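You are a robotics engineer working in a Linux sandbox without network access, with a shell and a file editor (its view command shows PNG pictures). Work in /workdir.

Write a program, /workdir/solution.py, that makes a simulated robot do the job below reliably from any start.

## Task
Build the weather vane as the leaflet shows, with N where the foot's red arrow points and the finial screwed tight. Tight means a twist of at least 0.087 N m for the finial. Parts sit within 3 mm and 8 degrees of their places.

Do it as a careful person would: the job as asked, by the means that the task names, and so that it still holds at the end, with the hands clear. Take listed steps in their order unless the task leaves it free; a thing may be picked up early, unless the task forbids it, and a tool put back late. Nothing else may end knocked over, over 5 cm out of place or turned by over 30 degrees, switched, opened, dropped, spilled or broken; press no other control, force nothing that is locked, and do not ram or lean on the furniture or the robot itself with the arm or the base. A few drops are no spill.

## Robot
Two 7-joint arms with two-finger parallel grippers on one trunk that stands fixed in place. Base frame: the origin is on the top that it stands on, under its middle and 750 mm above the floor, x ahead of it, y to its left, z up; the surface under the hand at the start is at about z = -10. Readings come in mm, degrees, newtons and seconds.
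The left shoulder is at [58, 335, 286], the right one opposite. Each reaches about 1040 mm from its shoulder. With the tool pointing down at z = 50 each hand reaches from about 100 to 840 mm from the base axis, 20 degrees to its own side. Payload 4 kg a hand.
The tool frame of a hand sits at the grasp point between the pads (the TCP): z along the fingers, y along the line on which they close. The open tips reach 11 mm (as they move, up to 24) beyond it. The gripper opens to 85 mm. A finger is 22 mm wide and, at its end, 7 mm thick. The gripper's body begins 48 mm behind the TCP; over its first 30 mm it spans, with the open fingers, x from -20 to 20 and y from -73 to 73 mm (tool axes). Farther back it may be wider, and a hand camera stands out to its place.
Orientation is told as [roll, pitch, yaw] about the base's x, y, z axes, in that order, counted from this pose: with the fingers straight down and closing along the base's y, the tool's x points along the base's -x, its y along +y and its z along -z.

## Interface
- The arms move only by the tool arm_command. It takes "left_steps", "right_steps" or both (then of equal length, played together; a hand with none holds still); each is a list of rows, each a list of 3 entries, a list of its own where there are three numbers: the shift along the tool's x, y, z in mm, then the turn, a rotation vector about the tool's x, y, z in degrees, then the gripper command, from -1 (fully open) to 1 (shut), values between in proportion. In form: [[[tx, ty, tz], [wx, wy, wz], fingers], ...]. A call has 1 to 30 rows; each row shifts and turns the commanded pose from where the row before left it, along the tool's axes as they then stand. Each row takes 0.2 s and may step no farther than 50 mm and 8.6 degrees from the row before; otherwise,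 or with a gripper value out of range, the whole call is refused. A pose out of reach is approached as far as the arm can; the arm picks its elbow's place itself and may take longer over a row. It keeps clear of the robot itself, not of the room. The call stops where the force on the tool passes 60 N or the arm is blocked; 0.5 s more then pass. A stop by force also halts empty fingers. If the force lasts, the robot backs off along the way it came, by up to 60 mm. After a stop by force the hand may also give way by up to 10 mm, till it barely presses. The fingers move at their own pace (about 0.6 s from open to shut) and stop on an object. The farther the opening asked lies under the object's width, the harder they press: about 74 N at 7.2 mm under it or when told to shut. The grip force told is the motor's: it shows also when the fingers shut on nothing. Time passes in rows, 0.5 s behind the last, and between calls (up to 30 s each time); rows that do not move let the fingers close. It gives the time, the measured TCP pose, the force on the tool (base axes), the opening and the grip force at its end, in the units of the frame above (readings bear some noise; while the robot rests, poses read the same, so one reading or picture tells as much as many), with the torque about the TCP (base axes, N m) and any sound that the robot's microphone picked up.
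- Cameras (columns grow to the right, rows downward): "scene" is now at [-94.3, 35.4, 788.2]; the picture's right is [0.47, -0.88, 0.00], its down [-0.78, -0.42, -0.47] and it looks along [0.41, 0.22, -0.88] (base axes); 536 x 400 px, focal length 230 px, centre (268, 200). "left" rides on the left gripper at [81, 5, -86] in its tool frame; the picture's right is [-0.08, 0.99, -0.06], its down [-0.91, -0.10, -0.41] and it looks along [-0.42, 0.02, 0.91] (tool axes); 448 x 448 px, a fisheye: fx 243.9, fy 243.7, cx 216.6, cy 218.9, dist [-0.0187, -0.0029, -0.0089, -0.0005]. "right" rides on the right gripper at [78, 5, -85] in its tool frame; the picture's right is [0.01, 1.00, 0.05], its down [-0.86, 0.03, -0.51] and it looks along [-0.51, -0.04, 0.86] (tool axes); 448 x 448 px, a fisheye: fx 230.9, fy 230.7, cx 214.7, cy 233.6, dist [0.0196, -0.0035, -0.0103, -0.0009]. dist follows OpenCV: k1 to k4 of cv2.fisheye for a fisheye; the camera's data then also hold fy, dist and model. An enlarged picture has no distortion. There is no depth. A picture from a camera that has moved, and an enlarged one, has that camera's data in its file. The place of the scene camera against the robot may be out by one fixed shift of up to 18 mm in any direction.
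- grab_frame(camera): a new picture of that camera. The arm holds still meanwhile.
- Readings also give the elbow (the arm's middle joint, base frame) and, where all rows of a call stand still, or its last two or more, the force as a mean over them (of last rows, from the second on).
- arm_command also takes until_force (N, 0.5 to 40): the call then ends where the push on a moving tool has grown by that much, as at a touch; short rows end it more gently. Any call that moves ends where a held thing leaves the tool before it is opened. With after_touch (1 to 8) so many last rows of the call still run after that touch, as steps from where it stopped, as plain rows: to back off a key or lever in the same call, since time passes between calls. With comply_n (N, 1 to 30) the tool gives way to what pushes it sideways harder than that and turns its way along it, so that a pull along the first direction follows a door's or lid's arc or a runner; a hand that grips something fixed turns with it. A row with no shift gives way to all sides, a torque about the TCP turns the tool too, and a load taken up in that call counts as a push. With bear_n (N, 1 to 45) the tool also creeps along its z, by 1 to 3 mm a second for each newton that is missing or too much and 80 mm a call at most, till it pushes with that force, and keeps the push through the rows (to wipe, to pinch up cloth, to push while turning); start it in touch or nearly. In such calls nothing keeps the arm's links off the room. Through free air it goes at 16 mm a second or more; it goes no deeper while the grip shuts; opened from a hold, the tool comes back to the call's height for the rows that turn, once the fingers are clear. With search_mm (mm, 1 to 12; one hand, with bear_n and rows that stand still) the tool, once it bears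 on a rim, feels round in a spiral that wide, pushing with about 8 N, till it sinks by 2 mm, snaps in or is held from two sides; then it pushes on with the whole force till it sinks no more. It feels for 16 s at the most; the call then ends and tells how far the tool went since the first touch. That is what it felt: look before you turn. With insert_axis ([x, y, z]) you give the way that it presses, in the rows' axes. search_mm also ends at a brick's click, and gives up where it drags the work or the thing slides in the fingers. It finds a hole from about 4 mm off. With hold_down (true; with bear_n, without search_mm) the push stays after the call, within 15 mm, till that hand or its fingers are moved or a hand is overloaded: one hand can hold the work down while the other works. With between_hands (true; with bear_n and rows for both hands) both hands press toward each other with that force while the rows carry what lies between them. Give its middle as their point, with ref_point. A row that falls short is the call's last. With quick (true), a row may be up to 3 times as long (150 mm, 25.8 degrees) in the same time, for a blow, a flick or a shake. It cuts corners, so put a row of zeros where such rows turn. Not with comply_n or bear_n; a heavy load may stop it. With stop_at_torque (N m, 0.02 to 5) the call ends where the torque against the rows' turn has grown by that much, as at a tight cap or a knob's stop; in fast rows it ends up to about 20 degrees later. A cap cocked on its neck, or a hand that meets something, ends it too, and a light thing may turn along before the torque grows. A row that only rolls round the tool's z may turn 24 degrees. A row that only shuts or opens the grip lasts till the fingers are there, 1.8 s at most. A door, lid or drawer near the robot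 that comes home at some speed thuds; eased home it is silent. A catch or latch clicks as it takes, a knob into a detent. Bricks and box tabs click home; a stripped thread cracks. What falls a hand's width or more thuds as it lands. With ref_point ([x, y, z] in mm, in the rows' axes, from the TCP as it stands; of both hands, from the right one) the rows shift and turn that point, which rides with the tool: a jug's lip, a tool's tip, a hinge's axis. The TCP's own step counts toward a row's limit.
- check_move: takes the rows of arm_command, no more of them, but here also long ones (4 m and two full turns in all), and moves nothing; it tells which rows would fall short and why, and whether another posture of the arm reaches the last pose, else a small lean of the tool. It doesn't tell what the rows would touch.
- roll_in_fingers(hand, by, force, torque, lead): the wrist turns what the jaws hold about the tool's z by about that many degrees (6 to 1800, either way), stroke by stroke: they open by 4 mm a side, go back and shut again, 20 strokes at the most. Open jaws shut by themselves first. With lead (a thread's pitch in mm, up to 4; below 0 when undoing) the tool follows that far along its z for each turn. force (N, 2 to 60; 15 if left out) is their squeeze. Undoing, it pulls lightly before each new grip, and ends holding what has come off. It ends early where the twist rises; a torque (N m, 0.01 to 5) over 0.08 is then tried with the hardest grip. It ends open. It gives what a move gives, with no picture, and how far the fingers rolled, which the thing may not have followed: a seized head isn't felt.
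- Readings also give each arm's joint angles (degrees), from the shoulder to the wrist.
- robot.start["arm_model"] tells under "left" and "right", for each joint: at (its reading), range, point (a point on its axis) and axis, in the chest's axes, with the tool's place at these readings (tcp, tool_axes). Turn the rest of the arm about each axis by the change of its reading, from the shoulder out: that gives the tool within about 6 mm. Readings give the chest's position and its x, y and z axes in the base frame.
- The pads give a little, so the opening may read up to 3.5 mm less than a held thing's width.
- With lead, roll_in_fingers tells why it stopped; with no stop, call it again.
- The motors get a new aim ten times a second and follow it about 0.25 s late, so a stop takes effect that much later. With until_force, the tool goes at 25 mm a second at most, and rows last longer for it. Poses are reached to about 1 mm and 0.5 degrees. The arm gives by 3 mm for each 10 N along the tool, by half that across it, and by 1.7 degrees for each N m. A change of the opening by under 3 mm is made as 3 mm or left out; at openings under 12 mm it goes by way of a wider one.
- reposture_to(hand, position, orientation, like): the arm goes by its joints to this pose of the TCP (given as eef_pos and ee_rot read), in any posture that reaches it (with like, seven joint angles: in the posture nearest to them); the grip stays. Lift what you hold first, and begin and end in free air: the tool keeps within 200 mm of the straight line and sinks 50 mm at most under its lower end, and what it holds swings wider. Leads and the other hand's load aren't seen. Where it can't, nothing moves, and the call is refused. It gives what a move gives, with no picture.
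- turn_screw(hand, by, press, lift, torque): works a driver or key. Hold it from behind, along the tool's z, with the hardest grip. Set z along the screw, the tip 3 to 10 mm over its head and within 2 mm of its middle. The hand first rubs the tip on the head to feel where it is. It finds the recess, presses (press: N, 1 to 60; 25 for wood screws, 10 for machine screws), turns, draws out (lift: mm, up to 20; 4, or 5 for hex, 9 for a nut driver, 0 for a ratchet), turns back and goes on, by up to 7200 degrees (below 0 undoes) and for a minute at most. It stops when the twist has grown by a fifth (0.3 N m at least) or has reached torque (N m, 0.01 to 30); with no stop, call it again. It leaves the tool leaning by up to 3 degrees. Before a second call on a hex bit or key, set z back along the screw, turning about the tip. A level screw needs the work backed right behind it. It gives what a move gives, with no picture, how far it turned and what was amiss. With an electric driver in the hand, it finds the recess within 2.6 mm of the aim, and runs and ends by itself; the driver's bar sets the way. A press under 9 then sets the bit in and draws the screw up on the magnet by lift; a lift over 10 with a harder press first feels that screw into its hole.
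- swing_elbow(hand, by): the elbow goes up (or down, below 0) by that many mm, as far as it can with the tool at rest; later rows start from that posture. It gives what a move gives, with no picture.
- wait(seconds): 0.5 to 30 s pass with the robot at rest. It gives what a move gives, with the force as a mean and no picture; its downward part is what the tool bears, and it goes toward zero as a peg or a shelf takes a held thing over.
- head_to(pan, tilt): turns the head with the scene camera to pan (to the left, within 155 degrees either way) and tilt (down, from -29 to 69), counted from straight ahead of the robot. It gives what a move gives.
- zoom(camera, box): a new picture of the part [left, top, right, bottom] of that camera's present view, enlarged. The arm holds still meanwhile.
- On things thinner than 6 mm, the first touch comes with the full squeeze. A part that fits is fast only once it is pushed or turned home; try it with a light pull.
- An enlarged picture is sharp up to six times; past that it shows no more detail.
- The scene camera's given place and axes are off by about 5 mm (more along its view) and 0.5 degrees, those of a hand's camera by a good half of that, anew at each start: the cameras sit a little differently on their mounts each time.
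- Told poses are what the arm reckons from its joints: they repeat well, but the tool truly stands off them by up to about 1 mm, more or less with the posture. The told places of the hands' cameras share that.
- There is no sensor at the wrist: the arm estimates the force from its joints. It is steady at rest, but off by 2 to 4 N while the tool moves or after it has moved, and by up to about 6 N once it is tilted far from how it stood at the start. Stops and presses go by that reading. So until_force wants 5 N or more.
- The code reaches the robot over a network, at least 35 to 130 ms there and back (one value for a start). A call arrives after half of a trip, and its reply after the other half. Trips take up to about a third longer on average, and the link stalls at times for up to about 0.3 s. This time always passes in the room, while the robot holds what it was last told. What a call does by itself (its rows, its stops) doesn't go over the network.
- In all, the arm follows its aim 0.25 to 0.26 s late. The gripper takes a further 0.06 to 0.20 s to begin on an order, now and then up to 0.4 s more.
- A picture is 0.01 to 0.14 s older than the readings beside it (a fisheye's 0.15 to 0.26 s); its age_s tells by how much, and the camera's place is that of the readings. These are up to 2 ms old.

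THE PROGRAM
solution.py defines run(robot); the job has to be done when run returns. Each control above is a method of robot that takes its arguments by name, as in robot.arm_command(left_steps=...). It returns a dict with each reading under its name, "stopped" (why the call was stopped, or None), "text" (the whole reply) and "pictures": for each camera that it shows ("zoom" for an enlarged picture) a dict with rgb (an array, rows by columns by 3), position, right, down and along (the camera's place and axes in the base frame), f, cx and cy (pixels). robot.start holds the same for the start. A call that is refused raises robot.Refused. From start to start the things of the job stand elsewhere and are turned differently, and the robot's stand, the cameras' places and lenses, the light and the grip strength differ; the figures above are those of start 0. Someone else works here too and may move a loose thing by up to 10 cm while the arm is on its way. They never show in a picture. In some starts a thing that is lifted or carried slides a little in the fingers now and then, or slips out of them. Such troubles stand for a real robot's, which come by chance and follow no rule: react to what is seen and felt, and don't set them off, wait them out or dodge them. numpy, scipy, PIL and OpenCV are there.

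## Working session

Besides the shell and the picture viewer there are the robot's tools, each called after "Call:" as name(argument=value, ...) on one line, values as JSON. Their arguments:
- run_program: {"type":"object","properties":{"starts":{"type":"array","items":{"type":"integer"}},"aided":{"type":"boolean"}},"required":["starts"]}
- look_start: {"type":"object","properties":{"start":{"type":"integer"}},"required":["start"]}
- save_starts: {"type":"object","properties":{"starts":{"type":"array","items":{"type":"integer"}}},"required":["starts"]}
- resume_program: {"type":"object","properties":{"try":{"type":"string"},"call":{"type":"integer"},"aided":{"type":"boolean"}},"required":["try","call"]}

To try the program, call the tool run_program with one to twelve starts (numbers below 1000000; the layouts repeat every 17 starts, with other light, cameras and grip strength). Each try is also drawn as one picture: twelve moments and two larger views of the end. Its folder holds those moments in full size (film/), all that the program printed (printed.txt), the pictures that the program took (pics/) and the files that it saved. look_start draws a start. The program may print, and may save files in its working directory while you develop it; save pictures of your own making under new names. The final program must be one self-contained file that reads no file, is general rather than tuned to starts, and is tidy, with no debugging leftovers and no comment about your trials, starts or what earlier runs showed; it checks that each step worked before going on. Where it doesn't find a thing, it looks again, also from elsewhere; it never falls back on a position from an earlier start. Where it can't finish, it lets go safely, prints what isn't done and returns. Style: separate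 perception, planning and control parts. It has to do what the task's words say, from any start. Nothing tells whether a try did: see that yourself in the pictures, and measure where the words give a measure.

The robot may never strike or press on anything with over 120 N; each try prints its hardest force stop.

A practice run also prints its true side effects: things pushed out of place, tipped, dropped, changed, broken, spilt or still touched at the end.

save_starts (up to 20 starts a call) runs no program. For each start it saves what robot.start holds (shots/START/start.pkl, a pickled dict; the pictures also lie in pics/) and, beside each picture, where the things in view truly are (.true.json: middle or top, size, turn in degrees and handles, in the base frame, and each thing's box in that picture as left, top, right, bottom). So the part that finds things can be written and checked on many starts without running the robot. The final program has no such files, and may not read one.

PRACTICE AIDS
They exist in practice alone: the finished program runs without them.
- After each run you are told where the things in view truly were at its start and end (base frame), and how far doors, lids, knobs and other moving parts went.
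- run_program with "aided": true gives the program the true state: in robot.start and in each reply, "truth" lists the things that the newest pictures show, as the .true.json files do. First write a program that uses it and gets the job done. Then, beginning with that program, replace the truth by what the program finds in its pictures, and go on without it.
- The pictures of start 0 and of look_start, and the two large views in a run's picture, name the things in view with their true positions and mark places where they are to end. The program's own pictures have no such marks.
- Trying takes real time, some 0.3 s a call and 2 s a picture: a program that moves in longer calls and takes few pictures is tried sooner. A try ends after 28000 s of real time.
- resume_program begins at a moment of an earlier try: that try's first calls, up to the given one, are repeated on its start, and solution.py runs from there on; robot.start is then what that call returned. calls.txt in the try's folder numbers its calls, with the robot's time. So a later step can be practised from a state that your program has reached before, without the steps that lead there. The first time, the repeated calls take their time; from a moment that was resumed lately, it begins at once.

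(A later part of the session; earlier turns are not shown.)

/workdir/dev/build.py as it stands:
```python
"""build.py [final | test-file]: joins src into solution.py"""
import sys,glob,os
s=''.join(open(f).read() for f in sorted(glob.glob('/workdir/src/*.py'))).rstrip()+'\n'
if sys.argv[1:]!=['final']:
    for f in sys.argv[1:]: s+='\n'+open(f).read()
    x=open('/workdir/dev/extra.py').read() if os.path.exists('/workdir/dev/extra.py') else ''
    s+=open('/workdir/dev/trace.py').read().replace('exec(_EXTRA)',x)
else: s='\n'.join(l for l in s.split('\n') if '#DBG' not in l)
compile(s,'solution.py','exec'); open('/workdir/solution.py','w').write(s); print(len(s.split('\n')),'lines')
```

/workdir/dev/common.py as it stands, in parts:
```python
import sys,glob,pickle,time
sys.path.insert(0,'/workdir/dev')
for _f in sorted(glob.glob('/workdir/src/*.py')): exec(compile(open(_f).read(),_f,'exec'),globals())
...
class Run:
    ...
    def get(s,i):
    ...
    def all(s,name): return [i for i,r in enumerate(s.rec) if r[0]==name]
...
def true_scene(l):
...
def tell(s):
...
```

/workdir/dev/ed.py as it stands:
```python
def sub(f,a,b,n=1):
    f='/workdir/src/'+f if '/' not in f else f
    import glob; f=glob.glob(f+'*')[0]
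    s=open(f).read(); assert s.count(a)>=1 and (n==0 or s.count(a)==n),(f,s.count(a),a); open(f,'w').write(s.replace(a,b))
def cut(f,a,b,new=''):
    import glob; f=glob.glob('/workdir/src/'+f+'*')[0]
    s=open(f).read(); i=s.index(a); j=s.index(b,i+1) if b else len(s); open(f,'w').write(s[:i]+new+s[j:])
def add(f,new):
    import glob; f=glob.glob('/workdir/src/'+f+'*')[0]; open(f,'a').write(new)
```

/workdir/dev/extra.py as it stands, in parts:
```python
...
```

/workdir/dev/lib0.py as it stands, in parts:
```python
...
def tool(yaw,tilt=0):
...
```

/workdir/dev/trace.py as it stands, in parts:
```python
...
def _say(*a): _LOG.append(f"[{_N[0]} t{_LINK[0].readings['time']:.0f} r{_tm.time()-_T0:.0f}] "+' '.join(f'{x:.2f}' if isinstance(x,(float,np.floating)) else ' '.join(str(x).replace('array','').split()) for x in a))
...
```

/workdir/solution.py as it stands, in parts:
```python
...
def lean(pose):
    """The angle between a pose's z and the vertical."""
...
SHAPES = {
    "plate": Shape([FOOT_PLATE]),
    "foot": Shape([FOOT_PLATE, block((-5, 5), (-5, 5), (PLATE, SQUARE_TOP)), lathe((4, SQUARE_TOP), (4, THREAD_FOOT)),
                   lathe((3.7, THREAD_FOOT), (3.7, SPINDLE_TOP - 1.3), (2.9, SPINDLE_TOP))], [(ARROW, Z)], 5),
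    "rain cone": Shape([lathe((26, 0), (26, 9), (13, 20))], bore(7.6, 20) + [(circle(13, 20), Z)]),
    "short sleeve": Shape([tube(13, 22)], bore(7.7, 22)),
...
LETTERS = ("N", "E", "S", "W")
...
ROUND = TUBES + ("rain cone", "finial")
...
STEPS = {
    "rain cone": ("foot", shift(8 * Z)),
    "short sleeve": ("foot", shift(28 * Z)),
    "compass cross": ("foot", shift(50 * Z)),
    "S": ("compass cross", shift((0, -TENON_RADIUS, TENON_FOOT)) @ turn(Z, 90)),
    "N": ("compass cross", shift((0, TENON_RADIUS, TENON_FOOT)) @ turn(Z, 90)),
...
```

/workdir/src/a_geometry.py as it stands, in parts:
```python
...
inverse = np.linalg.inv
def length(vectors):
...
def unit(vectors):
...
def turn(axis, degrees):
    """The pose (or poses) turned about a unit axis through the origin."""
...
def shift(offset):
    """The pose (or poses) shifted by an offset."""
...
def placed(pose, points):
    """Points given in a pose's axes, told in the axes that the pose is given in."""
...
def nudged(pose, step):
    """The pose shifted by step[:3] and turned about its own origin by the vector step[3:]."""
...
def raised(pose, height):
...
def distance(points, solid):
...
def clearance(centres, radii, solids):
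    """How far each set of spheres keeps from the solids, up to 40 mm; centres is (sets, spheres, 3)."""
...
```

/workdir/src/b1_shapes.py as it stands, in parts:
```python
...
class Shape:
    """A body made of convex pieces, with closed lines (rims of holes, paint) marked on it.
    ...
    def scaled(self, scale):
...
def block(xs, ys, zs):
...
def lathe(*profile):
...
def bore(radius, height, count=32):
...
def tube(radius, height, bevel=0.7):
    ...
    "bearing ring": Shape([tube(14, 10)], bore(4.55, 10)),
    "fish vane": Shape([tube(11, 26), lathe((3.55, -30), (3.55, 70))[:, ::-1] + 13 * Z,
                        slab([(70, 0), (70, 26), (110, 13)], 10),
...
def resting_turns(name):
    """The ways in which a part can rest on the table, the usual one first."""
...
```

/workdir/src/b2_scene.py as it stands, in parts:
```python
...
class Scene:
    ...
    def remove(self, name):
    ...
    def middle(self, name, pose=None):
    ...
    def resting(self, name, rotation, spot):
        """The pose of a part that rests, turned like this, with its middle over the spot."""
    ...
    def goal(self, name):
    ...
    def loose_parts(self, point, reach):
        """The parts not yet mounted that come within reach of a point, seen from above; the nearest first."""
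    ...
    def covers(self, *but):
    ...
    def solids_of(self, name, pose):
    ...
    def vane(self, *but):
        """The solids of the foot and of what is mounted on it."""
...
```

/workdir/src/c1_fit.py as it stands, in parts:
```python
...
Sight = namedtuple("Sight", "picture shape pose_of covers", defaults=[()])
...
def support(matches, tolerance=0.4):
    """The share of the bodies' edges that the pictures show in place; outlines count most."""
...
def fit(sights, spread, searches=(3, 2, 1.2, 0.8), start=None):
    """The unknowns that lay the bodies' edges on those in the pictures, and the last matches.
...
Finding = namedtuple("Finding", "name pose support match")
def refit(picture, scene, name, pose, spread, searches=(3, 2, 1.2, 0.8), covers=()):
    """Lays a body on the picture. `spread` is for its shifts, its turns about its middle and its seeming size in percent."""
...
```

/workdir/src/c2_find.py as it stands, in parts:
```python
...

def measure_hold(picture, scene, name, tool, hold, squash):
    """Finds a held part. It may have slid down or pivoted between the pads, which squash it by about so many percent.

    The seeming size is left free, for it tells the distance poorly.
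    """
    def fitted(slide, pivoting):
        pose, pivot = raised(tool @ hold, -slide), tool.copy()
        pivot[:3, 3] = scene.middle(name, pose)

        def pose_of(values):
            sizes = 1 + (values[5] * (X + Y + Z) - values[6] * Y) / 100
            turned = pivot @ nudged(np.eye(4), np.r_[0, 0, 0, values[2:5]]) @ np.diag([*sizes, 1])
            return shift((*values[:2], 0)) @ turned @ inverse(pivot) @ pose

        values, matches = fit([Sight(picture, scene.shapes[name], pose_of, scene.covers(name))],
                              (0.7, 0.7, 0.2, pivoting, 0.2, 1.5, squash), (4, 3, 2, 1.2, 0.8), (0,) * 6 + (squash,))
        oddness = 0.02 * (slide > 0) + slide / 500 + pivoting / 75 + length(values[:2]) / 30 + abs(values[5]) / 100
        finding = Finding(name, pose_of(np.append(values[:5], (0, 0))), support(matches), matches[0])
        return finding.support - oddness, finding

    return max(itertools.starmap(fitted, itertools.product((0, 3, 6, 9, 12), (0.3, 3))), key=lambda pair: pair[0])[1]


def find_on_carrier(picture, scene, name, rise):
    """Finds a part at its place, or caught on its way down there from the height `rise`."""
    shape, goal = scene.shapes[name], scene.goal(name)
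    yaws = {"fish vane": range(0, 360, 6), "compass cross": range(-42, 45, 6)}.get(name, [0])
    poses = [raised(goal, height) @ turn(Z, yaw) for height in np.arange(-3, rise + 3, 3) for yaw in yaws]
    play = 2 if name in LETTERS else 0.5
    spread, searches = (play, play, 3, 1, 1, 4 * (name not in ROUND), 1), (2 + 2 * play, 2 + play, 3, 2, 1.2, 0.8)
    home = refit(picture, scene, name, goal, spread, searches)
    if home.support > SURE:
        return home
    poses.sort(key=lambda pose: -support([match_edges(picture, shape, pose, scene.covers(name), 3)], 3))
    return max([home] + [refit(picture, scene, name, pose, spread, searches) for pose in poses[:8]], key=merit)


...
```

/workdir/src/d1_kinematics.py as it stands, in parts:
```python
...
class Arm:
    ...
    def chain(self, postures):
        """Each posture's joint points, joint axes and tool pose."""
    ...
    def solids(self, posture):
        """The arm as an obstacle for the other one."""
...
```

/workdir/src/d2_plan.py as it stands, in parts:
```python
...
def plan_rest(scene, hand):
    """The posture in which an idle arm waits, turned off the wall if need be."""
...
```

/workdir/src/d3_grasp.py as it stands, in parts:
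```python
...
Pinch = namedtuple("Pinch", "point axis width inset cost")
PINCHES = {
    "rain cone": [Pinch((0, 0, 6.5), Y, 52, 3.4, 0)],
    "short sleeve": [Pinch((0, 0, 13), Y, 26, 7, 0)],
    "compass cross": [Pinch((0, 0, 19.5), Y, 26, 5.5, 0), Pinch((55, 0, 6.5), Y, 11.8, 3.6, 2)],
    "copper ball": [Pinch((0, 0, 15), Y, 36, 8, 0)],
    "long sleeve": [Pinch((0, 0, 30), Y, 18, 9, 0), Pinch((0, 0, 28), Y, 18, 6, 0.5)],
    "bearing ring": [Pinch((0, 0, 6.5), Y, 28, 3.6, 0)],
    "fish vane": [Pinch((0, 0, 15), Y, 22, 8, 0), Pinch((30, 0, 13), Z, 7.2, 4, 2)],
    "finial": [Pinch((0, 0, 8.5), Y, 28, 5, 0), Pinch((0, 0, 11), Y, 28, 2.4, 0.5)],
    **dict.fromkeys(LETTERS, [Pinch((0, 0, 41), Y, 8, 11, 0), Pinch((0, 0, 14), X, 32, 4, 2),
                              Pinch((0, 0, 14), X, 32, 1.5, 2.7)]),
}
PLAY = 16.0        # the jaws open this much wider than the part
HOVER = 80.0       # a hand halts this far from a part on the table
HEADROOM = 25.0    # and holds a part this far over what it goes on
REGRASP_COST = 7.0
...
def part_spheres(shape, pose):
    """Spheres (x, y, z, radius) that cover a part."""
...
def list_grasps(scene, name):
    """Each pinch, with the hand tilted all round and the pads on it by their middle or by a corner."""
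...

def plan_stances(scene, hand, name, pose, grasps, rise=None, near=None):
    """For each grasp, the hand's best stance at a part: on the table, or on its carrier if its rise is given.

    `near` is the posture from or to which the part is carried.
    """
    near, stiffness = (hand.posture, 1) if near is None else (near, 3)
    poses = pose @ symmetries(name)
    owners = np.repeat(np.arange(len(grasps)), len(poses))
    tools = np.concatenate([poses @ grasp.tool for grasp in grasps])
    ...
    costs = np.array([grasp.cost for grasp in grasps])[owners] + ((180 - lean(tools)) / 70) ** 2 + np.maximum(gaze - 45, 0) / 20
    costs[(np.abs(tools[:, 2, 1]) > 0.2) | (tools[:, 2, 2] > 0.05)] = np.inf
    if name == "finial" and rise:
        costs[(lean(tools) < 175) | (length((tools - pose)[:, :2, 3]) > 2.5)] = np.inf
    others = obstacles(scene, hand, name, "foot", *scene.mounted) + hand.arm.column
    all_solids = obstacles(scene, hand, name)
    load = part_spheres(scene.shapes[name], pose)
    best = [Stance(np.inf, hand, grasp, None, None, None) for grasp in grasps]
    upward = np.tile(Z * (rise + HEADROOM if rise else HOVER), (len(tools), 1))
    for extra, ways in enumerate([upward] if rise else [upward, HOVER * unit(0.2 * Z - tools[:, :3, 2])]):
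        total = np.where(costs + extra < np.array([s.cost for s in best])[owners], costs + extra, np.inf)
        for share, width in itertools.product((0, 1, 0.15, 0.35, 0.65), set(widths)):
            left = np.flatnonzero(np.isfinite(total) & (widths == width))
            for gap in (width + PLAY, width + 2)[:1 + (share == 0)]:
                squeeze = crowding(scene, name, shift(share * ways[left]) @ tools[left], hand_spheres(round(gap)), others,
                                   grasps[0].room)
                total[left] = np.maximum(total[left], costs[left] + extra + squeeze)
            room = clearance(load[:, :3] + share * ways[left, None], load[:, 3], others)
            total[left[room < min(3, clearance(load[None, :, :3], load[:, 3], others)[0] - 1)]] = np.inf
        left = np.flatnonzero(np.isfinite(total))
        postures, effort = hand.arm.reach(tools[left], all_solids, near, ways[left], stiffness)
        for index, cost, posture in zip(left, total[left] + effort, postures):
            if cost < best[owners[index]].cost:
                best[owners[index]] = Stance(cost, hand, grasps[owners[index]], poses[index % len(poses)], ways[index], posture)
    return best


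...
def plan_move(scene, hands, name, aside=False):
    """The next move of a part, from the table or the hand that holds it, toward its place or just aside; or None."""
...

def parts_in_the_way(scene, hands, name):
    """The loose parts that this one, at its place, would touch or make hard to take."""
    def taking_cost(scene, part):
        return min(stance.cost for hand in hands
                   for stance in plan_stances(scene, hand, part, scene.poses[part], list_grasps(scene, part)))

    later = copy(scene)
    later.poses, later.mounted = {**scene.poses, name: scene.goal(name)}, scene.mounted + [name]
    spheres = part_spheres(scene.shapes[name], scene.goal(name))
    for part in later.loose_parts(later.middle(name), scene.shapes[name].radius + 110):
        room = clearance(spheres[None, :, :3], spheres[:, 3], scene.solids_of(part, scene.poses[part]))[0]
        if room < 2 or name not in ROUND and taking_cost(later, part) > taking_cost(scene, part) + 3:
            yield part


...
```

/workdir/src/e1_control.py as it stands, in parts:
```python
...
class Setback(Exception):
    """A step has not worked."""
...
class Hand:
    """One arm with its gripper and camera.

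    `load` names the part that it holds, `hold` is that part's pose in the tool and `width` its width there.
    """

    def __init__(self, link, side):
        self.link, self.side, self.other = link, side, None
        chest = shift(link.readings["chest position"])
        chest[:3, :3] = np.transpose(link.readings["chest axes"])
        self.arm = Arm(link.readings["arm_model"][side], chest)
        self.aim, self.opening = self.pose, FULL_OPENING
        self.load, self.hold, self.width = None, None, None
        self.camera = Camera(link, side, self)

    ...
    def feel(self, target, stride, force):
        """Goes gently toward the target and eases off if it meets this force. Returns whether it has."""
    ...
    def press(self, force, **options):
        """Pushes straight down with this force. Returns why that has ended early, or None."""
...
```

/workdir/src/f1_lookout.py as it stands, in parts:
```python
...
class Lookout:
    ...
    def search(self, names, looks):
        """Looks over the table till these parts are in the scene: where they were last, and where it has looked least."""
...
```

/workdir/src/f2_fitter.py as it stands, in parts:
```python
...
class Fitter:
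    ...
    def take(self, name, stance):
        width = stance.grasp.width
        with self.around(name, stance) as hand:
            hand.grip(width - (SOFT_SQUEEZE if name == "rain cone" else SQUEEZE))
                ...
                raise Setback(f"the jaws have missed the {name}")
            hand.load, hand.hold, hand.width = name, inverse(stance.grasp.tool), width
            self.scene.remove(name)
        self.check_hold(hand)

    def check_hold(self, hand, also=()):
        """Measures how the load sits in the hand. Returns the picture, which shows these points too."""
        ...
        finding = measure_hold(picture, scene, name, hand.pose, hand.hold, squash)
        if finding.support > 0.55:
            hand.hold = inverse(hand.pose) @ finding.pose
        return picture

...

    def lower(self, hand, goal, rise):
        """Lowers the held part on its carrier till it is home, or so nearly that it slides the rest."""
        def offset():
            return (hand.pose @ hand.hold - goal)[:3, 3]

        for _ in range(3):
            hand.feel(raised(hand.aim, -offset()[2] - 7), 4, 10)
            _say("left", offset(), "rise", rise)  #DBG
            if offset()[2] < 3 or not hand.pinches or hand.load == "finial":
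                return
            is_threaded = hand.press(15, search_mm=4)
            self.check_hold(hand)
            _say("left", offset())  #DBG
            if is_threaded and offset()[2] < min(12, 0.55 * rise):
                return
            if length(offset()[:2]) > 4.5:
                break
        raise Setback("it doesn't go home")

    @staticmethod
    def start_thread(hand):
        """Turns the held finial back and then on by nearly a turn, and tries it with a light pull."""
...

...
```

View /tmp/m.png

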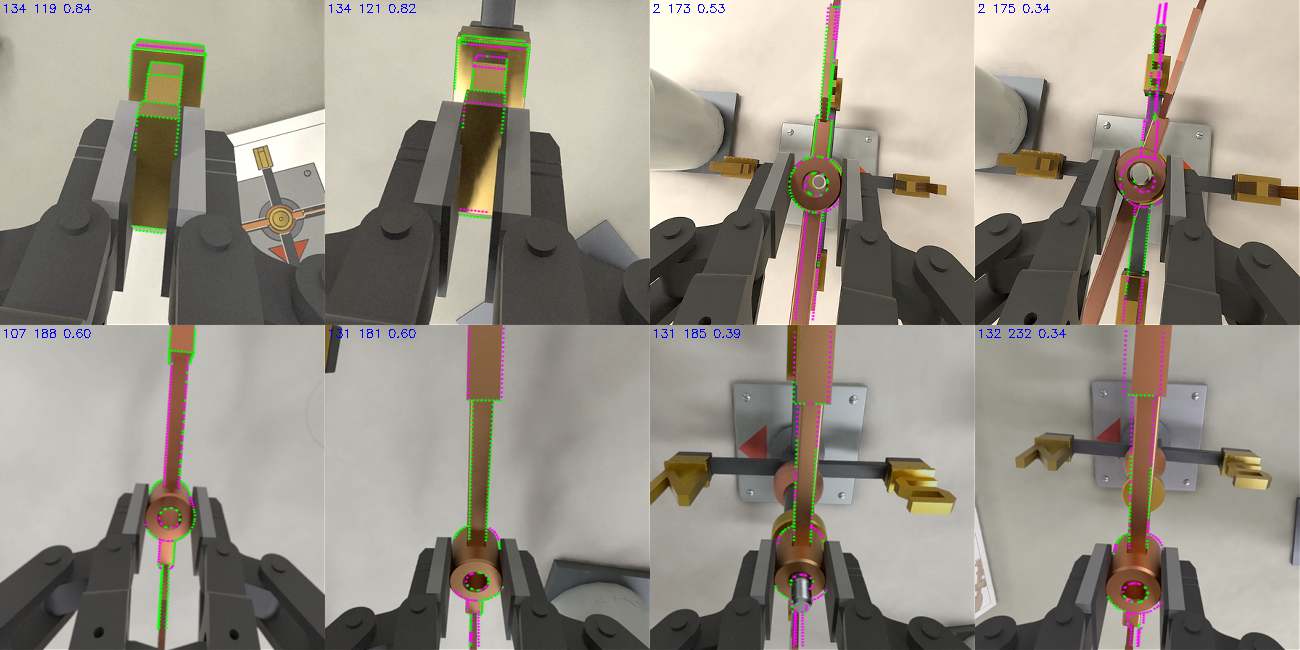

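```bash
cd /workdir && python3 - <<'E'
import glob,re,numpy as np,collections
D=collections.defaultdict(list)
for f in glob.glob('/workdir/runs/02[67]_*/log.txt')+glob.glob('/workdir/runs/030_*/log.txt'):
    n=None
    for l in open(f):
        m=re.search('===== (.*) held',l)
        if m: n=m[1]; first=True
        m=re.search(r'left (-?[\d.]+) rise',l) or re.search(r'left \[.* (-?[\d.]+) ?\] rise',l)
        if m and first: D[n].append(float(m[1])); first=False
for n,v in D.items(): print(n,sorted(np.round(v,1).tolist()))
E
```

```text
rain cone [-1.1, -0.5, -0.4, -0.4, -0.1, -0.1, -0.1, -0.0, 0.0, 0.2, 0.3, 0.5, 0.6, 0.7, 1.1, 1.1, 1.2, 1.8, 42.3, 44.8, 62.4, 65.2, 66.8, 68.5, 69.2]
short sleeve [-0.7, -0.6, -0.5, -0.3, -0.3, -0.1, -0.0, -0.0, 0.1, 0.1, 0.2, 0.2, 0.3, 0.3, 0.4, 0.4, 0.4, 0.5, 0.5, 0.7, 0.8, 1.0, 2.8, 149.3]
compass cross [-0.2, -0.1, 0.0, 0.1, 0.3, 0.3, 0.3, 0.4, 0.5, 0.6, 0.7, 0.7, 0.7, 0.7, 0.7, 1.0, 1.0, 1.1, 1.5, 3.2, 3.6, 4.2, 9.3, 22.4, 24.2, 27.1, 68.7]
S [-5.9, -5.8, -5.5, -4.4, -4.4, -3.8, -3.8, -3.6, -3.6, -3.5, -3.5, -3.4, -2.9, -2.6, -2.5, -2.3, -2.2, -1.9, -1.5, -1.3, -1.1, -0.8, 1.6]
N [-3.8, -3.6, -3.5, -3.4, -3.3, -3.2, -3.1, -3.0, -2.9, -2.7, -2.7, -2.5, -2.4, -1.9, -1.8, -1.7, -1.6, -1.6, -1.2, -1.1, -0.6, 3.0]
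W [-5.5, -3.9, -3.8, -3.5, -3.4, -3.4, -3.2, -3.2, -3.2, -2.9, -2.7, -2.7, -2.6, -2.6, -2.5, -2.4, -2.0, -1.2, -0.8, -0.6, 0.9, 2.5]
E [-5.0, -4.4, -3.7, -3.5, -3.4, -3.1, -3.1, -2.8, -2.8, -2.6, -2.3, -2.2, -2.2, -2.2, -1.9, -1.8, -1.7, -1.4, 1.4, 4.6, 5.9]
copper ball [-0.8, -0.3, 0.1, 0.1, 0.2, 0.4, 0.4, 0.5, 0.7, 0.7, 0.8, 0.8, 0.9, 1.1, 1.1, 1.3, 1.4, 1.4, 1.5, 1.6, 101.0, 116.3, 117.2, 117.6]
long sleeve [-2.0, -1.7, -1.6, -0.3, 0.4, 0.4, 0.4, 0.5, 0.6, 0.6, 0.6, 0.8, 0.9, 1.0, 1.0, 1.2, 1.2, 1.2, 1.2, 86.6]
bearing ring [-6.7, -2.1, -2.0, -0.7, -0.2, 0.2, 0.6, 0.6, 0.6, 0.8, 0.9, 1.0, 1.3, 1.6, 1.8, 1.9, 2.2, 2.7, 2.9, 3.0]
fish vane [-5.8, -1.2, -0.6, 0.6, 0.7, 1.0, 1.1, 1.2, 1.3, 1.3, 1.4, 1.5, 1.8, 1.8, 1.9, 2.0, 2.2, 2.4, 2.5, 5.7, 41.1]
finial [6.8, 9.1, 9.2, 9.2, 9.2, 9.6, 9.6, 9.8, 10.0, 10.1, 10.2, 10.6, 10.9, 11.3, 11.4, 11.5, 11.6, 11.9, 12.0, 14.8]
```

```bash
cd /workdir && cat > /tmp/e.py <<'E'
import sys; sys.path.insert(0,'/workdir/dev')
from ed import *
cut('c2','def measure_hold','def find_on_carrier','''def measure_hold(picture, scene, name, tool, hold, squash):
    """Finds a held part. It may have slid down, pivoted or spun between the pads, which squash it by so many percent.

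    The seeming size is left free, for it tells the distance poorly.
    """
    def fitted(slide, pivoting):
        pose, pivot = raised(tool @ hold, -slide), tool.copy()
        pivot[:3, 3] = scene.middle(name, pose)

        def pose_of(values):
            sizes = 1 + (values[6] * (X + Y + Z) - values[7] * Y) / 100
            turned = pivot @ nudged(np.eye(4), np.r_[0, 0, 0, values[2:5]]) @ np.diag([*sizes, 1])
            return shift((*values[:2], 0)) @ turned @ inverse(pivot) @ pose @ turn(Z, values[5])

        spread = 0.7, 0.7, 0.2, pivoting, 0.2, 3 * (name == "fish vane"), 1.5, squash
        values, matches = fit([Sight(picture, scene.shapes[name], pose_of, scene.covers(name))],
                              spread, (4, 3, 2, 1.2, 0.8), (0,) * 7 + (squash,))
        oddness = 0.02 * (slide > 0) + slide / 500 + pivoting / 75 + length(values[:2]) / 30 + abs(values[6]) / 100
        finding = Finding(name, pose_of(np.append(values[:6], (0, 0))), support(matches), matches[0])
        return finding.support - oddness, finding

    trials = itertools.starmap(fitted, itertools.product((0, 3, 6, 9, 12), (0.3, 3)))
    return max(trials, key=lambda trial: trial[0])[1]


''')
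cut('f2','    def lower(self','    @staticmethod\n    def start_thread','''    def lower(self, hand, goal, rise):
        """Lowers the held part on its carrier till it is home, or so nearly that it slides the rest."""
        def offset():
            return (hand.pose @ hand.hold - goal)[:3, 3]

        doubt = hand.slide + 3.5 * (hand.load in LETTERS)   # a slide is seen but roughly, and the cross dips
        for _ in range(3):
            hand.feel(raised(hand.aim, -offset()[2] - 7), 4, 10)
            _say("left", offset(), "rise", rise)  #DBG
            if offset()[2] + doubt < 3 or not hand.pinches or hand.load == "finial":
                return
            is_threaded, doubt = hand.press(15, search_mm=4), 0
            self.check_hold(hand)
            _say("left", offset())  #DBG
            if is_threaded and offset()[2] < min(12, 0.4 * rise):
                return
            if length(offset()[:2]) > 4.5:
                break
        raise Setback("it doesn't go home")

''')
sub('f2','''            hand.load, hand.hold, hand.width = name, inverse(stance.grasp.tool), width
''','''            hand.load, hand.hold, hand.width, hand.slide = name, inverse(stance.grasp.tool), width, 0
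''')
sub('f2','''        if finding.support > 0.55:
            hand.hold =''','''        if finding.support > 0.55:
            hand.slide += (hand.pose @ hand.hold - finding.pose)[2, 3]
            hand.hold =''')
sub('e1','''        self.load, self.hold, self.width = None, None, None
''','''        self.load = self.hold = self.width = self.slide = None
''')
sub('e1','''    `load` names the part that it holds, `hold` is that part's pose in the tool and `width` its width there.
''','''    `load` names the part that it holds. `hold` is that part's pose in the tool, `width` its width there
    and `slide` how far it has slid down since it was taken.
''')
E
python3 /tmp/e.py; cat > /tmp/p.py <<'E'
exec(open('/workdir/dev/common.py').read())
base=SHAPES['fish vane']
def ngon(n,r,ph): 
    a=(np.arange(n)+ph)*2*np.pi/n; return np.array([(x,r*np.cos(t),13+r*np.sin(t)) for t in a for x in(-30,70)])
V={'round':ngon(32,3.55,.5),'r3.8':ngon(32,3.8,.5),'sq':block((-30, 70), (-3.5, 3.5), (9.3, 16.7)),'oct':ngon(8,3.85,.5),'sq35':block((-30,70),(-3.5,3.5),(9.5,16.5))}
A=[]
for d in sorted(glob.glob('/workdir/runs/02[67]_*')+glob.glob('/workdir/runs/030_*'))[int(sys.argv[1])::2]:
    r=Run(d)
    for kind in('refit','measure_hold','find_on_carrier'):
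        A+=[(kind,r.n,i,*r.get(i)) for i in r.all(kind) if r.rec[i][1][0][2]=='fish vane'][:3]
for v,p in V.items():
    S=Shape([base.pieces[0],p]+base.pieces[2:],base.marks); o={}
    for kind,n,i,a,k,res in A:
        a[1].shapes=dict(a[1].shapes); a[1].shapes['fish vane']=S.scaled(a[1].scale)
        f=measure_hold(*a) if kind=='measure_hold' else refit(a[0],a[1],a[2],res.pose,(1,1,1,1,1,2,1)); o.setdefault(kind,[]).append(f.support)
    print(v,{k:np.percentile(x,[0,10,50]) for k,x in o.items()})
E
python3 /tmp/p.py 0 > /tmp/a.txt & python3 /tmp/p.py 1; wait; cat /tmp/a.txt
```

```text
round {'refit': array([0.79, 0.81, 0.89]), 'measure_hold': array([0.57, 0.6 , 0.79]), 'find_on_carrier': array([0.68, 0.69, 0.71])}
r3.8 {'refit': array([0.74, 0.8 , 0.88]), 'measure_hold': array([0.67, 0.7 , 0.82]), 'find_on_carrier': array([0.67, 0.68, 0.71])}
sq {'refit': array([0.75, 0.81, 0.88]), 'measure_hold': array([0.59, 0.7 , 0.77]), 'find_on_carrier': array([0.78, 0.82, 0.89])}
oct {'refit': array([0.72, 0.8 , 0.87]), 'measure_hold': array([0.62, 0.65, 0.77]), 'find_on_carrier': array([0.67, 0.68, 0.7 ])}
sq35 {'refit': array([0.76, 0.8 , 0.89]), 'measure_hold': array([0.58, 0.69, 0.77]), 'find_on_carrier': array([0.78, 0.82, 0.89])}
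round {'refit': array([0.75, 0.78, 0.85]), 'measure_hold': array([0.42, 0.75, 0.83]), 'find_on_carrier': array([0.62, 0.67, 0.7 ])}
r3.8 {'refit': array([0.78, 0.81, 0.88]), 'measure_hold': array([0.25, 0.72, 0.85]), 'find_on_carrier': array([0.64, 0.68, 0.7 ])}
sq {'refit': array([0.74, 0.78, 0.84]), 'measure_hold': array([0.42, 0.71, 0.82]), 'find_on_carrier': array([0.87, 0.87, 0.9 ])}
oct {'refit': array([0.76, 0.8 , 0.85]), 'measure_hold': array([0.31, 0.75, 0.83]), 'find_on_carrier': array([0.64, 0.67, 0.7 ])}
sq35 {'refit': array([0.76, 0.78, 0.85]), 'measure_hold': array([0.43, 0.71, 0.82]), 'find_on_carrier': array([0.88, 0.88, 0.9 ])}
```

```bash
cd /workdir && cat > /tmp/e.py <<'E'
import sys; sys.path.insert(0,'/workdir/dev')
from ed import *
sub('b1','lathe((3.55, -30), (3.55, 70))[:, ::-1] + 13 * Z,','block((-30, 70), (-3.5, 3.5), (9.3, 16.7)),')
E
python3 /tmp/e.py; cat > /tmp/p.py <<'E'
exec(open('/workdir/dev/common.py').read())
base=SHAPES['fish vane']
A=[]
for d in sorted(glob.glob('/workdir/runs/02[67]_*')+glob.glob('/workdir/runs/030_*')):
    r=Run(d)
    for kind in('refit','measure_hold','find_on_carrier'):
        for i in [i for i in r.all(kind) if r.rec[i][1][0][2]=='fish vane'][:2]:
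            a,k,res=r.get(i)
            if kind=='measure_hold': res=measure_hold(*a)
            if res.support>.6: A.append((kind,a,res))
def ev(w,z0,z1,hd,tl,R,b):
    S=Shape([tube(R,26),block((-30,70),(-w/2,w/2),(z0,z1)),base.pieces[2]*[1,hd/10,1]]+[p*[1,tl/3,1] for p in base.pieces[3:]],bore(b,26)); o={}; C={}
    for kind,a,res in A:
        a[1].shapes=dict(a[1].shapes); a[1].shapes['fish vane']=C.get(a[1].scale) or C.setdefault(a[1].scale,S.scaled(a[1].scale))
        f=refit(a[0],a[1],a[2],res.pose,(1,1,1,.5,1,2,1),(2,1.2,.8)); o.setdefault(kind,[]).append(f.support)
    return np.array([np.mean(x) for x in o.values()])
p=np.array([7,9.3,16.7,10,3,11,4.55]); best=ev(*p); print(best)
for rnd in range(2):
    for j,st in enumerate((.4,.4,.4,.4,.4,.2,.2)):
        for s in (1,-1):
            q=p.copy(); q[j]+=s*st; v=ev(*q)
            if v.sum()>best.sum(): p,best=q,v; break
    print(p,best)
E
python3 /tmp/p.py
```

```text
[0.85 0.81 0.89]
[ 7.4   9.3  16.7  10.    3.   11.    4.55] [0.86 0.84 0.9 ]
[ 7.8   9.7  16.7  10.    3.   11.    4.55] [0.87 0.88 0.89]
```

```bash
cd /workdir && cat > /tmp/e.py <<'E'
import sys; sys.path.insert(0,'/workdir/dev')
from ed import *
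sub('b1','block((-30, 70), (-3.5, 3.5), (9.3, 16.7)),','block((-30, 70), (-4, 4), (9.5, 16.5)),')
E
python3 /tmp/e.py; cat > dev/mc.py <<'E'
exec(open('/workdir/dev/common.py').read())
rng=np.random.default_rng(int(sys.argv[1])); names=list(STEPS); R=[]; t0=time.time(); GS={}; SC={}
for it in range(int(sys.argv[2])):
    l=rng.integers(17); n=names[rng.integers(12)]
    if l not in SC: SC[l]=true_scene(l)
    sc,hs=SC[l]; sc=copy(sc); sc.poses=dict(sc.poses); sc.mounted=[]; sc.last_seen={}
    for m in names[:names.index(n)]: sc.poses[m]=sc.goal(m); sc.mounted.append(m)
    p0=sc.middle(n); g=sc.goal(n)[:3,3]; sc.remove(n); kind=rng.choice(['lift','goal'])
    for _ in range(100):
        c=(p0 if kind=='lift' else g)+rng.normal(0,35 if kind=='lift' else 80,3); rt=resting_turns(n); w=rng.integers(len(rt))
        pose=sc.resting(n,turn(Z,rng.uniform(0,360))@rt[w],c)
        loc=placed(inverse(sc.poses['foot']),c[None])[0]; on=np.abs(loc[:2]).max()<58
        if on: pose=raised(pose,8.4)
        P=placed(pose,np.concatenate([p*s+p.mean(0)*(1-s) for p in sc.shapes[n].pieces for s in(1,.6,.2)]))
        if min(distance(P,s).min() for s in sc.solids()+hs[0].arm.column+hs[1].arm.column)>0: break
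    sc.poses[n]=pose
    if n not in GS: GS[n]=list_grasps(sc,n)
    def cost(sc): return min(s.cost for h in hs for s in plan_stances(sc,h,n,pose,GS[n]))
    c1=cost(sc); c2=c1
    if np.isinf(c1):
        s2=copy(sc); s2.poses={k:v for k,v in sc.poses.items() if k in sc.mounted+['foot',n]}; c2=cost(s2)
    R.append((kind,n,w,on,np.isinf(c1),np.isinf(c2),l,loc[:2].round(),sc))
print(time.time()-t0)
for k in('lift','goal'):
    for on in(0,1):
        x=[r for r in R if r[0]==k and r[3]==on]; print(k,on,len(x),sum(r[4] for r in x),sum(r[5] for r in x))
from collections import Counter
tot=Counter((r[1][:6] if r[1] not in LETTERS else 'L',int(r[2])) for r in R)
print([(k,v,tot[k]) for k,v in Counter((r[1][:6] if r[1] not in LETTERS else 'L',int(r[2])) for r in R if r[5]).most_common()])
print([(r[1][:6],int(r[2]),int(r[6]),r[7].astype(int).tolist()) for r in R if r[5] and r[0]=='lift'])
E
python3 dev/mc.py 1 300 > /tmp/a.txt & python3 dev/mc.py 2 300; wait; cat /tmp/a.txt
```

```text
201.51230931282043
lift 0 160 3 3
lift 1 0 0 0
goal 0 136 15 13
goal 1 4 3 3
[(('L', 3), 3, 12), (('L', 2), 3, 17), (('fish v', 1), 3, 10), (('L', 1), 2, 11), (('fish v', 0), 2, 8), (('bearin', 0), 1, 11), (('short ', 1), 1, 17), (('copper', 1), 1, 3), (('L', 4), 1, 11), (('long s', 0), 1, 19), (('long s', 1), 1, 10)]
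[('W', 1, 5, [83, 95]), ('W', 2, 12, [391, 43]), ('N', 3, 0, [178, 193])]
186.52424669265747
lift 0 162 8 7
lift 1 0 0 0
goal 0 131 19 15
goal 1 7 4 4
[(('L', 1), 7, 24), (('L', 2), 4, 13), (('long s', 1), 3, 13), (('bearin', 1), 3, 14), (('short ', 1), 2, 8), (('L', 3), 2, 16), (('L', 5), 1, 16), (('copper', 1), 1, 5), (('finial', 0), 1, 9), (('fish v', 0), 1, 10), (('L', 4), 1, 15)]
[('S', 5, 6, [115, 33]), ('long s', 1, 3, [408, -114]), ('short ', 1, 10, [-529, 122]), ('W', 1, 5, [173, 94]), ('E', 1, 6, [452, -134]), ('W', 2, 16, [192, -55]), ('S', 4, 15, [105, 48])]
```

```bash
cd /workdir && cat > /tmp/e.py <<'E'
import sys; sys.path.insert(0,'/workdir/dev')
from ed import *
cut('d3','PINCHES = {','PLAY = 16','''PINCHES = {
    "rain cone": [Pinch((0, 0, 6.5), Y, 52, 3.4, 0)],
    "short sleeve": [Pinch((0, 0, 13), Y, 26, 7, 0), Pinch((0, 0, 11), Z, 22, 0, 4)],
    "compass cross": [Pinch((0, 0, 19.5), Y, 26, 5.5, 0), Pinch((55, 0, 6.5), Y, 11.8, 3.6, 2)],
    "copper ball": [Pinch((0, 0, 15), Y, 36, 8, 0), Pinch((0, 0, 15), Z, 30, 0, 4)],
    "long sleeve": [Pinch((0, 0, 30), Y, 18, 9, 0), Pinch((0, 0, 28), Y, 18, 6, 0.5),
                    Pinch((0, 0, 6), Y, 18, 4, 4), Pinch((0, 0, 20), Z, 40, 0, 4)],
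    "bearing ring": [Pinch((0, 0, 6.5), Y, 28, 3.6, 0), Pinch((0, 0, 5), Z, 10, 0, 4)],
    "fish vane": [Pinch((0, 0, 15), Y, 22, 8, 0), Pinch((30, 0, 13), Z, 7, 4, 2),
                  Pinch((55, 0, 13), Y, 8, 4, 4), Pinch((55, 0, 13), Z, 7, 4, 4)],
    "finial": [Pinch((0, 0, 8.5), Y, 28, 5, 0), Pinch((0, 0, 11), Y, 28, 2.4, 0.5)],
    **dict.fromkeys(LETTERS, [Pinch((0, 0, 41), Y, 8, 11, 0), Pinch((0, 0, 14), X, 32, 4, 2),
                              Pinch((0, 0, 14), X, 32, 1.5, 2.7), Pinch((0, 0, 8), Y, 19.8, 0, 4)]),
}
''')
E
python3 /tmp/e.py; python3 dev/mc.py 1 300 > /tmp/a.txt & python3 dev/mc.py 2 300; wait; cat /tmp/a.txt
```

```text
252.8281226158142
lift 0 160 2 2
lift 1 0 0 0
goal 0 136 6 5
goal 1 4 3 3
[(('L', 2), 3, 17), (('L', 1), 2, 11), (('fish v', 1), 2, 10), (('bearin', 0), 1, 11), (('fish v', 0), 1, 8), (('long s', 0), 1, 19)]
[('W', 1, 5, [83, 95]), ('W', 2, 12, [391, 43])]
231.00143909454346
lift 0 162 4 3
lift 1 0 0 0
goal 0 131 10 7
goal 1 7 4 4
[(('L', 1), 7, 24), (('L', 2), 4, 13), (('long s', 1), 1, 13), (('copper', 1), 1, 5), (('finial', 0), 1, 9)]
[('W', 1, 5, [173, 94]), ('E', 1, 6, [452, -134]), ('W', 2, 16, [192, -55])]
```

```bash
cd /workdir && cat > /tmp/e.py <<'E'
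import sys; sys.path.insert(0,'/workdir/dev')
from ed import *
sub('d3','''                              Pinch((0, 0, 14), X, 32, 1.5, 2.7), Pinch((0, 0, 8), Y, 19.8, 0, 4)]),''',
'''                              Pinch((0, 0, 14), X, 32, 1.5, 2.7), Pinch((0, 0, 8), Y, 19.8, 0, 4),
                              Pinch((9, 0, 28), Z, 56, 0, 7)]),''')
cut('d3','def parts_in_the_way',None,'''def taking_cost(scene, hands, name):
    return min(stance.cost for hand in hands
               for stance in plan_stances(scene, hand, name, scene.poses[name], list_grasps(scene, name)))


def parts_to_be_covered(scene, hands, name):
    """The loose parts that this one, at its place, would touch or make hard to take."""
    later = copy(scene)
    later.poses, later.mounted = {**scene.poses, name: scene.goal(name)}, scene.mounted + [name]
    spheres = part_spheres(scene.shapes[name], scene.goal(name))
    for part in later.loose_parts(later.middle(name), scene.shapes[name].radius + 110):
        room = clearance(spheres[None, :, :3], spheres[:, 3], scene.solids_of(part, scene.poses[part]))[0]
        if room < 2 or name not in ROUND and taking_cost(later, hands, part) > taking_cost(scene, hands, part) + 3:
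            yield part


def parts_in_the_way(scene, hands, name):
    """The loose parts that keep this one from being taken or mounted."""
    neighbours = scene.loose_parts(scene.middle(name), scene.shapes[name].radius + 80)
    neighbours += scene.loose_parts(scene.goal(name)[:3, 3], 160)
    cleared = copy(scene)
    cleared.poses = dict(scene.poses)
    for part in neighbours:
        if part != name and cleared.poses.pop(part, None) is not None and plan_move(cleared, hands, name):
            yield part


def plan_step(scene, hands, name):
    """The next move for a step of the leaflet, or None. Other parts are moved aside first if need be."""
    load = next((hand.load for hand in hands if hand.load), None)
    if load:
        return plan_move(scene, hands, load, aside=load != name) or plan_move(scene, hands, load, aside=True)
    if name not in scene.poses:
        return None
    parts = itertools.chain(parts_to_be_covered(scene, hands, name), [name], parts_in_the_way(scene, hands, name))
    return next(filter(None, (plan_move(scene, hands, part, aside=part != name) for part in parts)), None)


''')
sub('d3','''            room = clearance(load[:, :3] + share * ways[left, None], load[:, 3], others)
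            total[left[room < min(3, clearance(load[None, :, :3], load[:, 3], others)[0] - 1)]] = np.inf
''','''            for solids in (others, [] if rise else scene.vane(name)[1:]):
                room = clearance(load[:, :3] + share * ways[left, None], load[:, 3], solids)
                total[left[room < min(3, clearance(load[None, :, :3], load[:, 3], solids)[0] - 1)]] = np.inf
''')
E
python3 /tmp/e.py; python3 dev/mc.py 1 300 > /tmp/a.txt & python3 dev/mc.py 2 300; wait; cat /tmp/a.txt
```

```text
284.6426167488098
lift 0 160 1 1
lift 1 0 0 0
goal 0 136 12 11
goal 1 4 3 3
[(('fish v', 0), 3, 8), (('fish v', 1), 3, 10), (('fish v', 2), 2, 7), (('bearin', 0), 1, 11), (('copper', 4), 1, 7), (('L', 1), 1, 11), (('L', 3), 1, 12), (('L', 2), 1, 17), (('long s', 0), 1, 19), (('copper', 3), 1, 4)]
[('copper', 3, 15, [92, -21])]
273.0370571613312
lift 0 162 2 2
lift 1 0 0 0
goal 0 131 10 7
goal 1 7 4 4
[(('L', 2), 2, 13), (('fish v', 2), 2, 12), (('long s', 0), 2, 5), (('finial', 1), 1, 12), (('fish v', 1), 1, 3), (('long s', 1), 1, 13), (('copper', 1), 1, 5), (('finial', 0), 1, 9), (('fish v', 0), 1, 10), (('L', 1), 1, 24)]
[('finial', 1, 7, [80, 0]), ('long s', 0, 15, [2, 83])]
```

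```bash
cd /workdir && cat > /tmp/e.py <<'E'
import sys; sys.path.insert(0,'/workdir/dev')
from ed import *
sub('d3','''    upward = np.tile(Z * (rise + HEADROOM if rise else HOVER), (len(tools), 1))
    for extra, ways in enumerate([upward] if rise else [upward, HOVER * unit(0.2 * Z - tools[:, :3, 2])]):
''','''    for extra, ways in ways_out(tools, rise):
''')
sub('d3','''def plan_stances(''','''def ways_out(tools, rise):
    """How tools can leave with a part, as (cost, ways): straight up; from the table also backward, or nearly level."""
    upward, backward = np.tile(Z, (len(tools), 1)), -tools[:, :3, 2]
    if rise:
        return [(0, (rise + HEADROOM) * upward)]
    return [(0, HOVER * upward), (1, HOVER * unit(backward + 0.2 * Z)),
            (5, HOVER * unit(unit(backward * (X + Y)) + 0.15 * Z))]


def plan_stances(''')
E
python3 /tmp/e.py; python3 dev/mc.py 1 300 > /tmp/a.txt & python3 dev/mc.py 2 300; wait; cat /tmp/a.txt
```

```text
378.67113876342773
lift 0 160 1 1
lift 1 0 0 0
goal 0 136 9 9
goal 1 4 3 3
[(('fish v', 0), 3, 8), (('fish v', 1), 3, 10), (('bearin', 0), 1, 11), (('copper', 4), 1, 7), (('L', 1), 1, 11), (('fish v', 2), 1, 7), (('L', 2), 1, 17), (('long s', 0), 1, 19), (('copper', 3), 1, 4)]
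[('copper', 3, 15, [92, -21])]
349.9874448776245
lift 0 162 0 0
lift 1 0 0 0
goal 0 131 6 3
goal 1 7 4 4
[(('L', 2), 2, 13), (('long s', 1), 1, 13), (('copper', 1), 1, 5), (('finial', 0), 1, 9), (('fish v', 0), 1, 10), (('L', 1), 1, 24)]
[]
```

```bash
cd /workdir && python3 dev/build.py && cat > /tmp/p.py <<'E'
exec(open('/workdir/dev/common.py').read())
r=Run('/workdir/runs/030_start124')
(sc,hs,n),k,res=r.get(206)
t=time.time(); m=plan_step(sc,hs,n); print(m and (m.name,m.cost,tell(m.take),m.take.grasp.width,tell(m.put),m.mounts,lean(m.put.pose)),time.time()-t)
for l in (0,1,3,10,15):
    sc,hs=true_scene(l); print(l,[plan_rest(sc,h)[0] for h in hs])
E
python3 /tmp/p.py; python3 -m pyflakes solution.py 2>&1 | head
```

```text
2022 lines
('E', np.float64(13.591893428702466), 'r8.1 t-10*', np.float64(21.202942695772734), 'r6.8 t81*', True, np.float64(0.16536423392172594)) 1.619123935699463
0 [np.float64(0.0), np.float64(0.0)]
1 [np.float64(0.0), np.float64(0.0)]
3 [np.float64(0.0), np.float64(20.0)]
10 [np.float64(0.0), np.float64(0.0)]
15 [np.float64(0.0), np.float64(20.0)]
python3.13: No module named pyflakes
```

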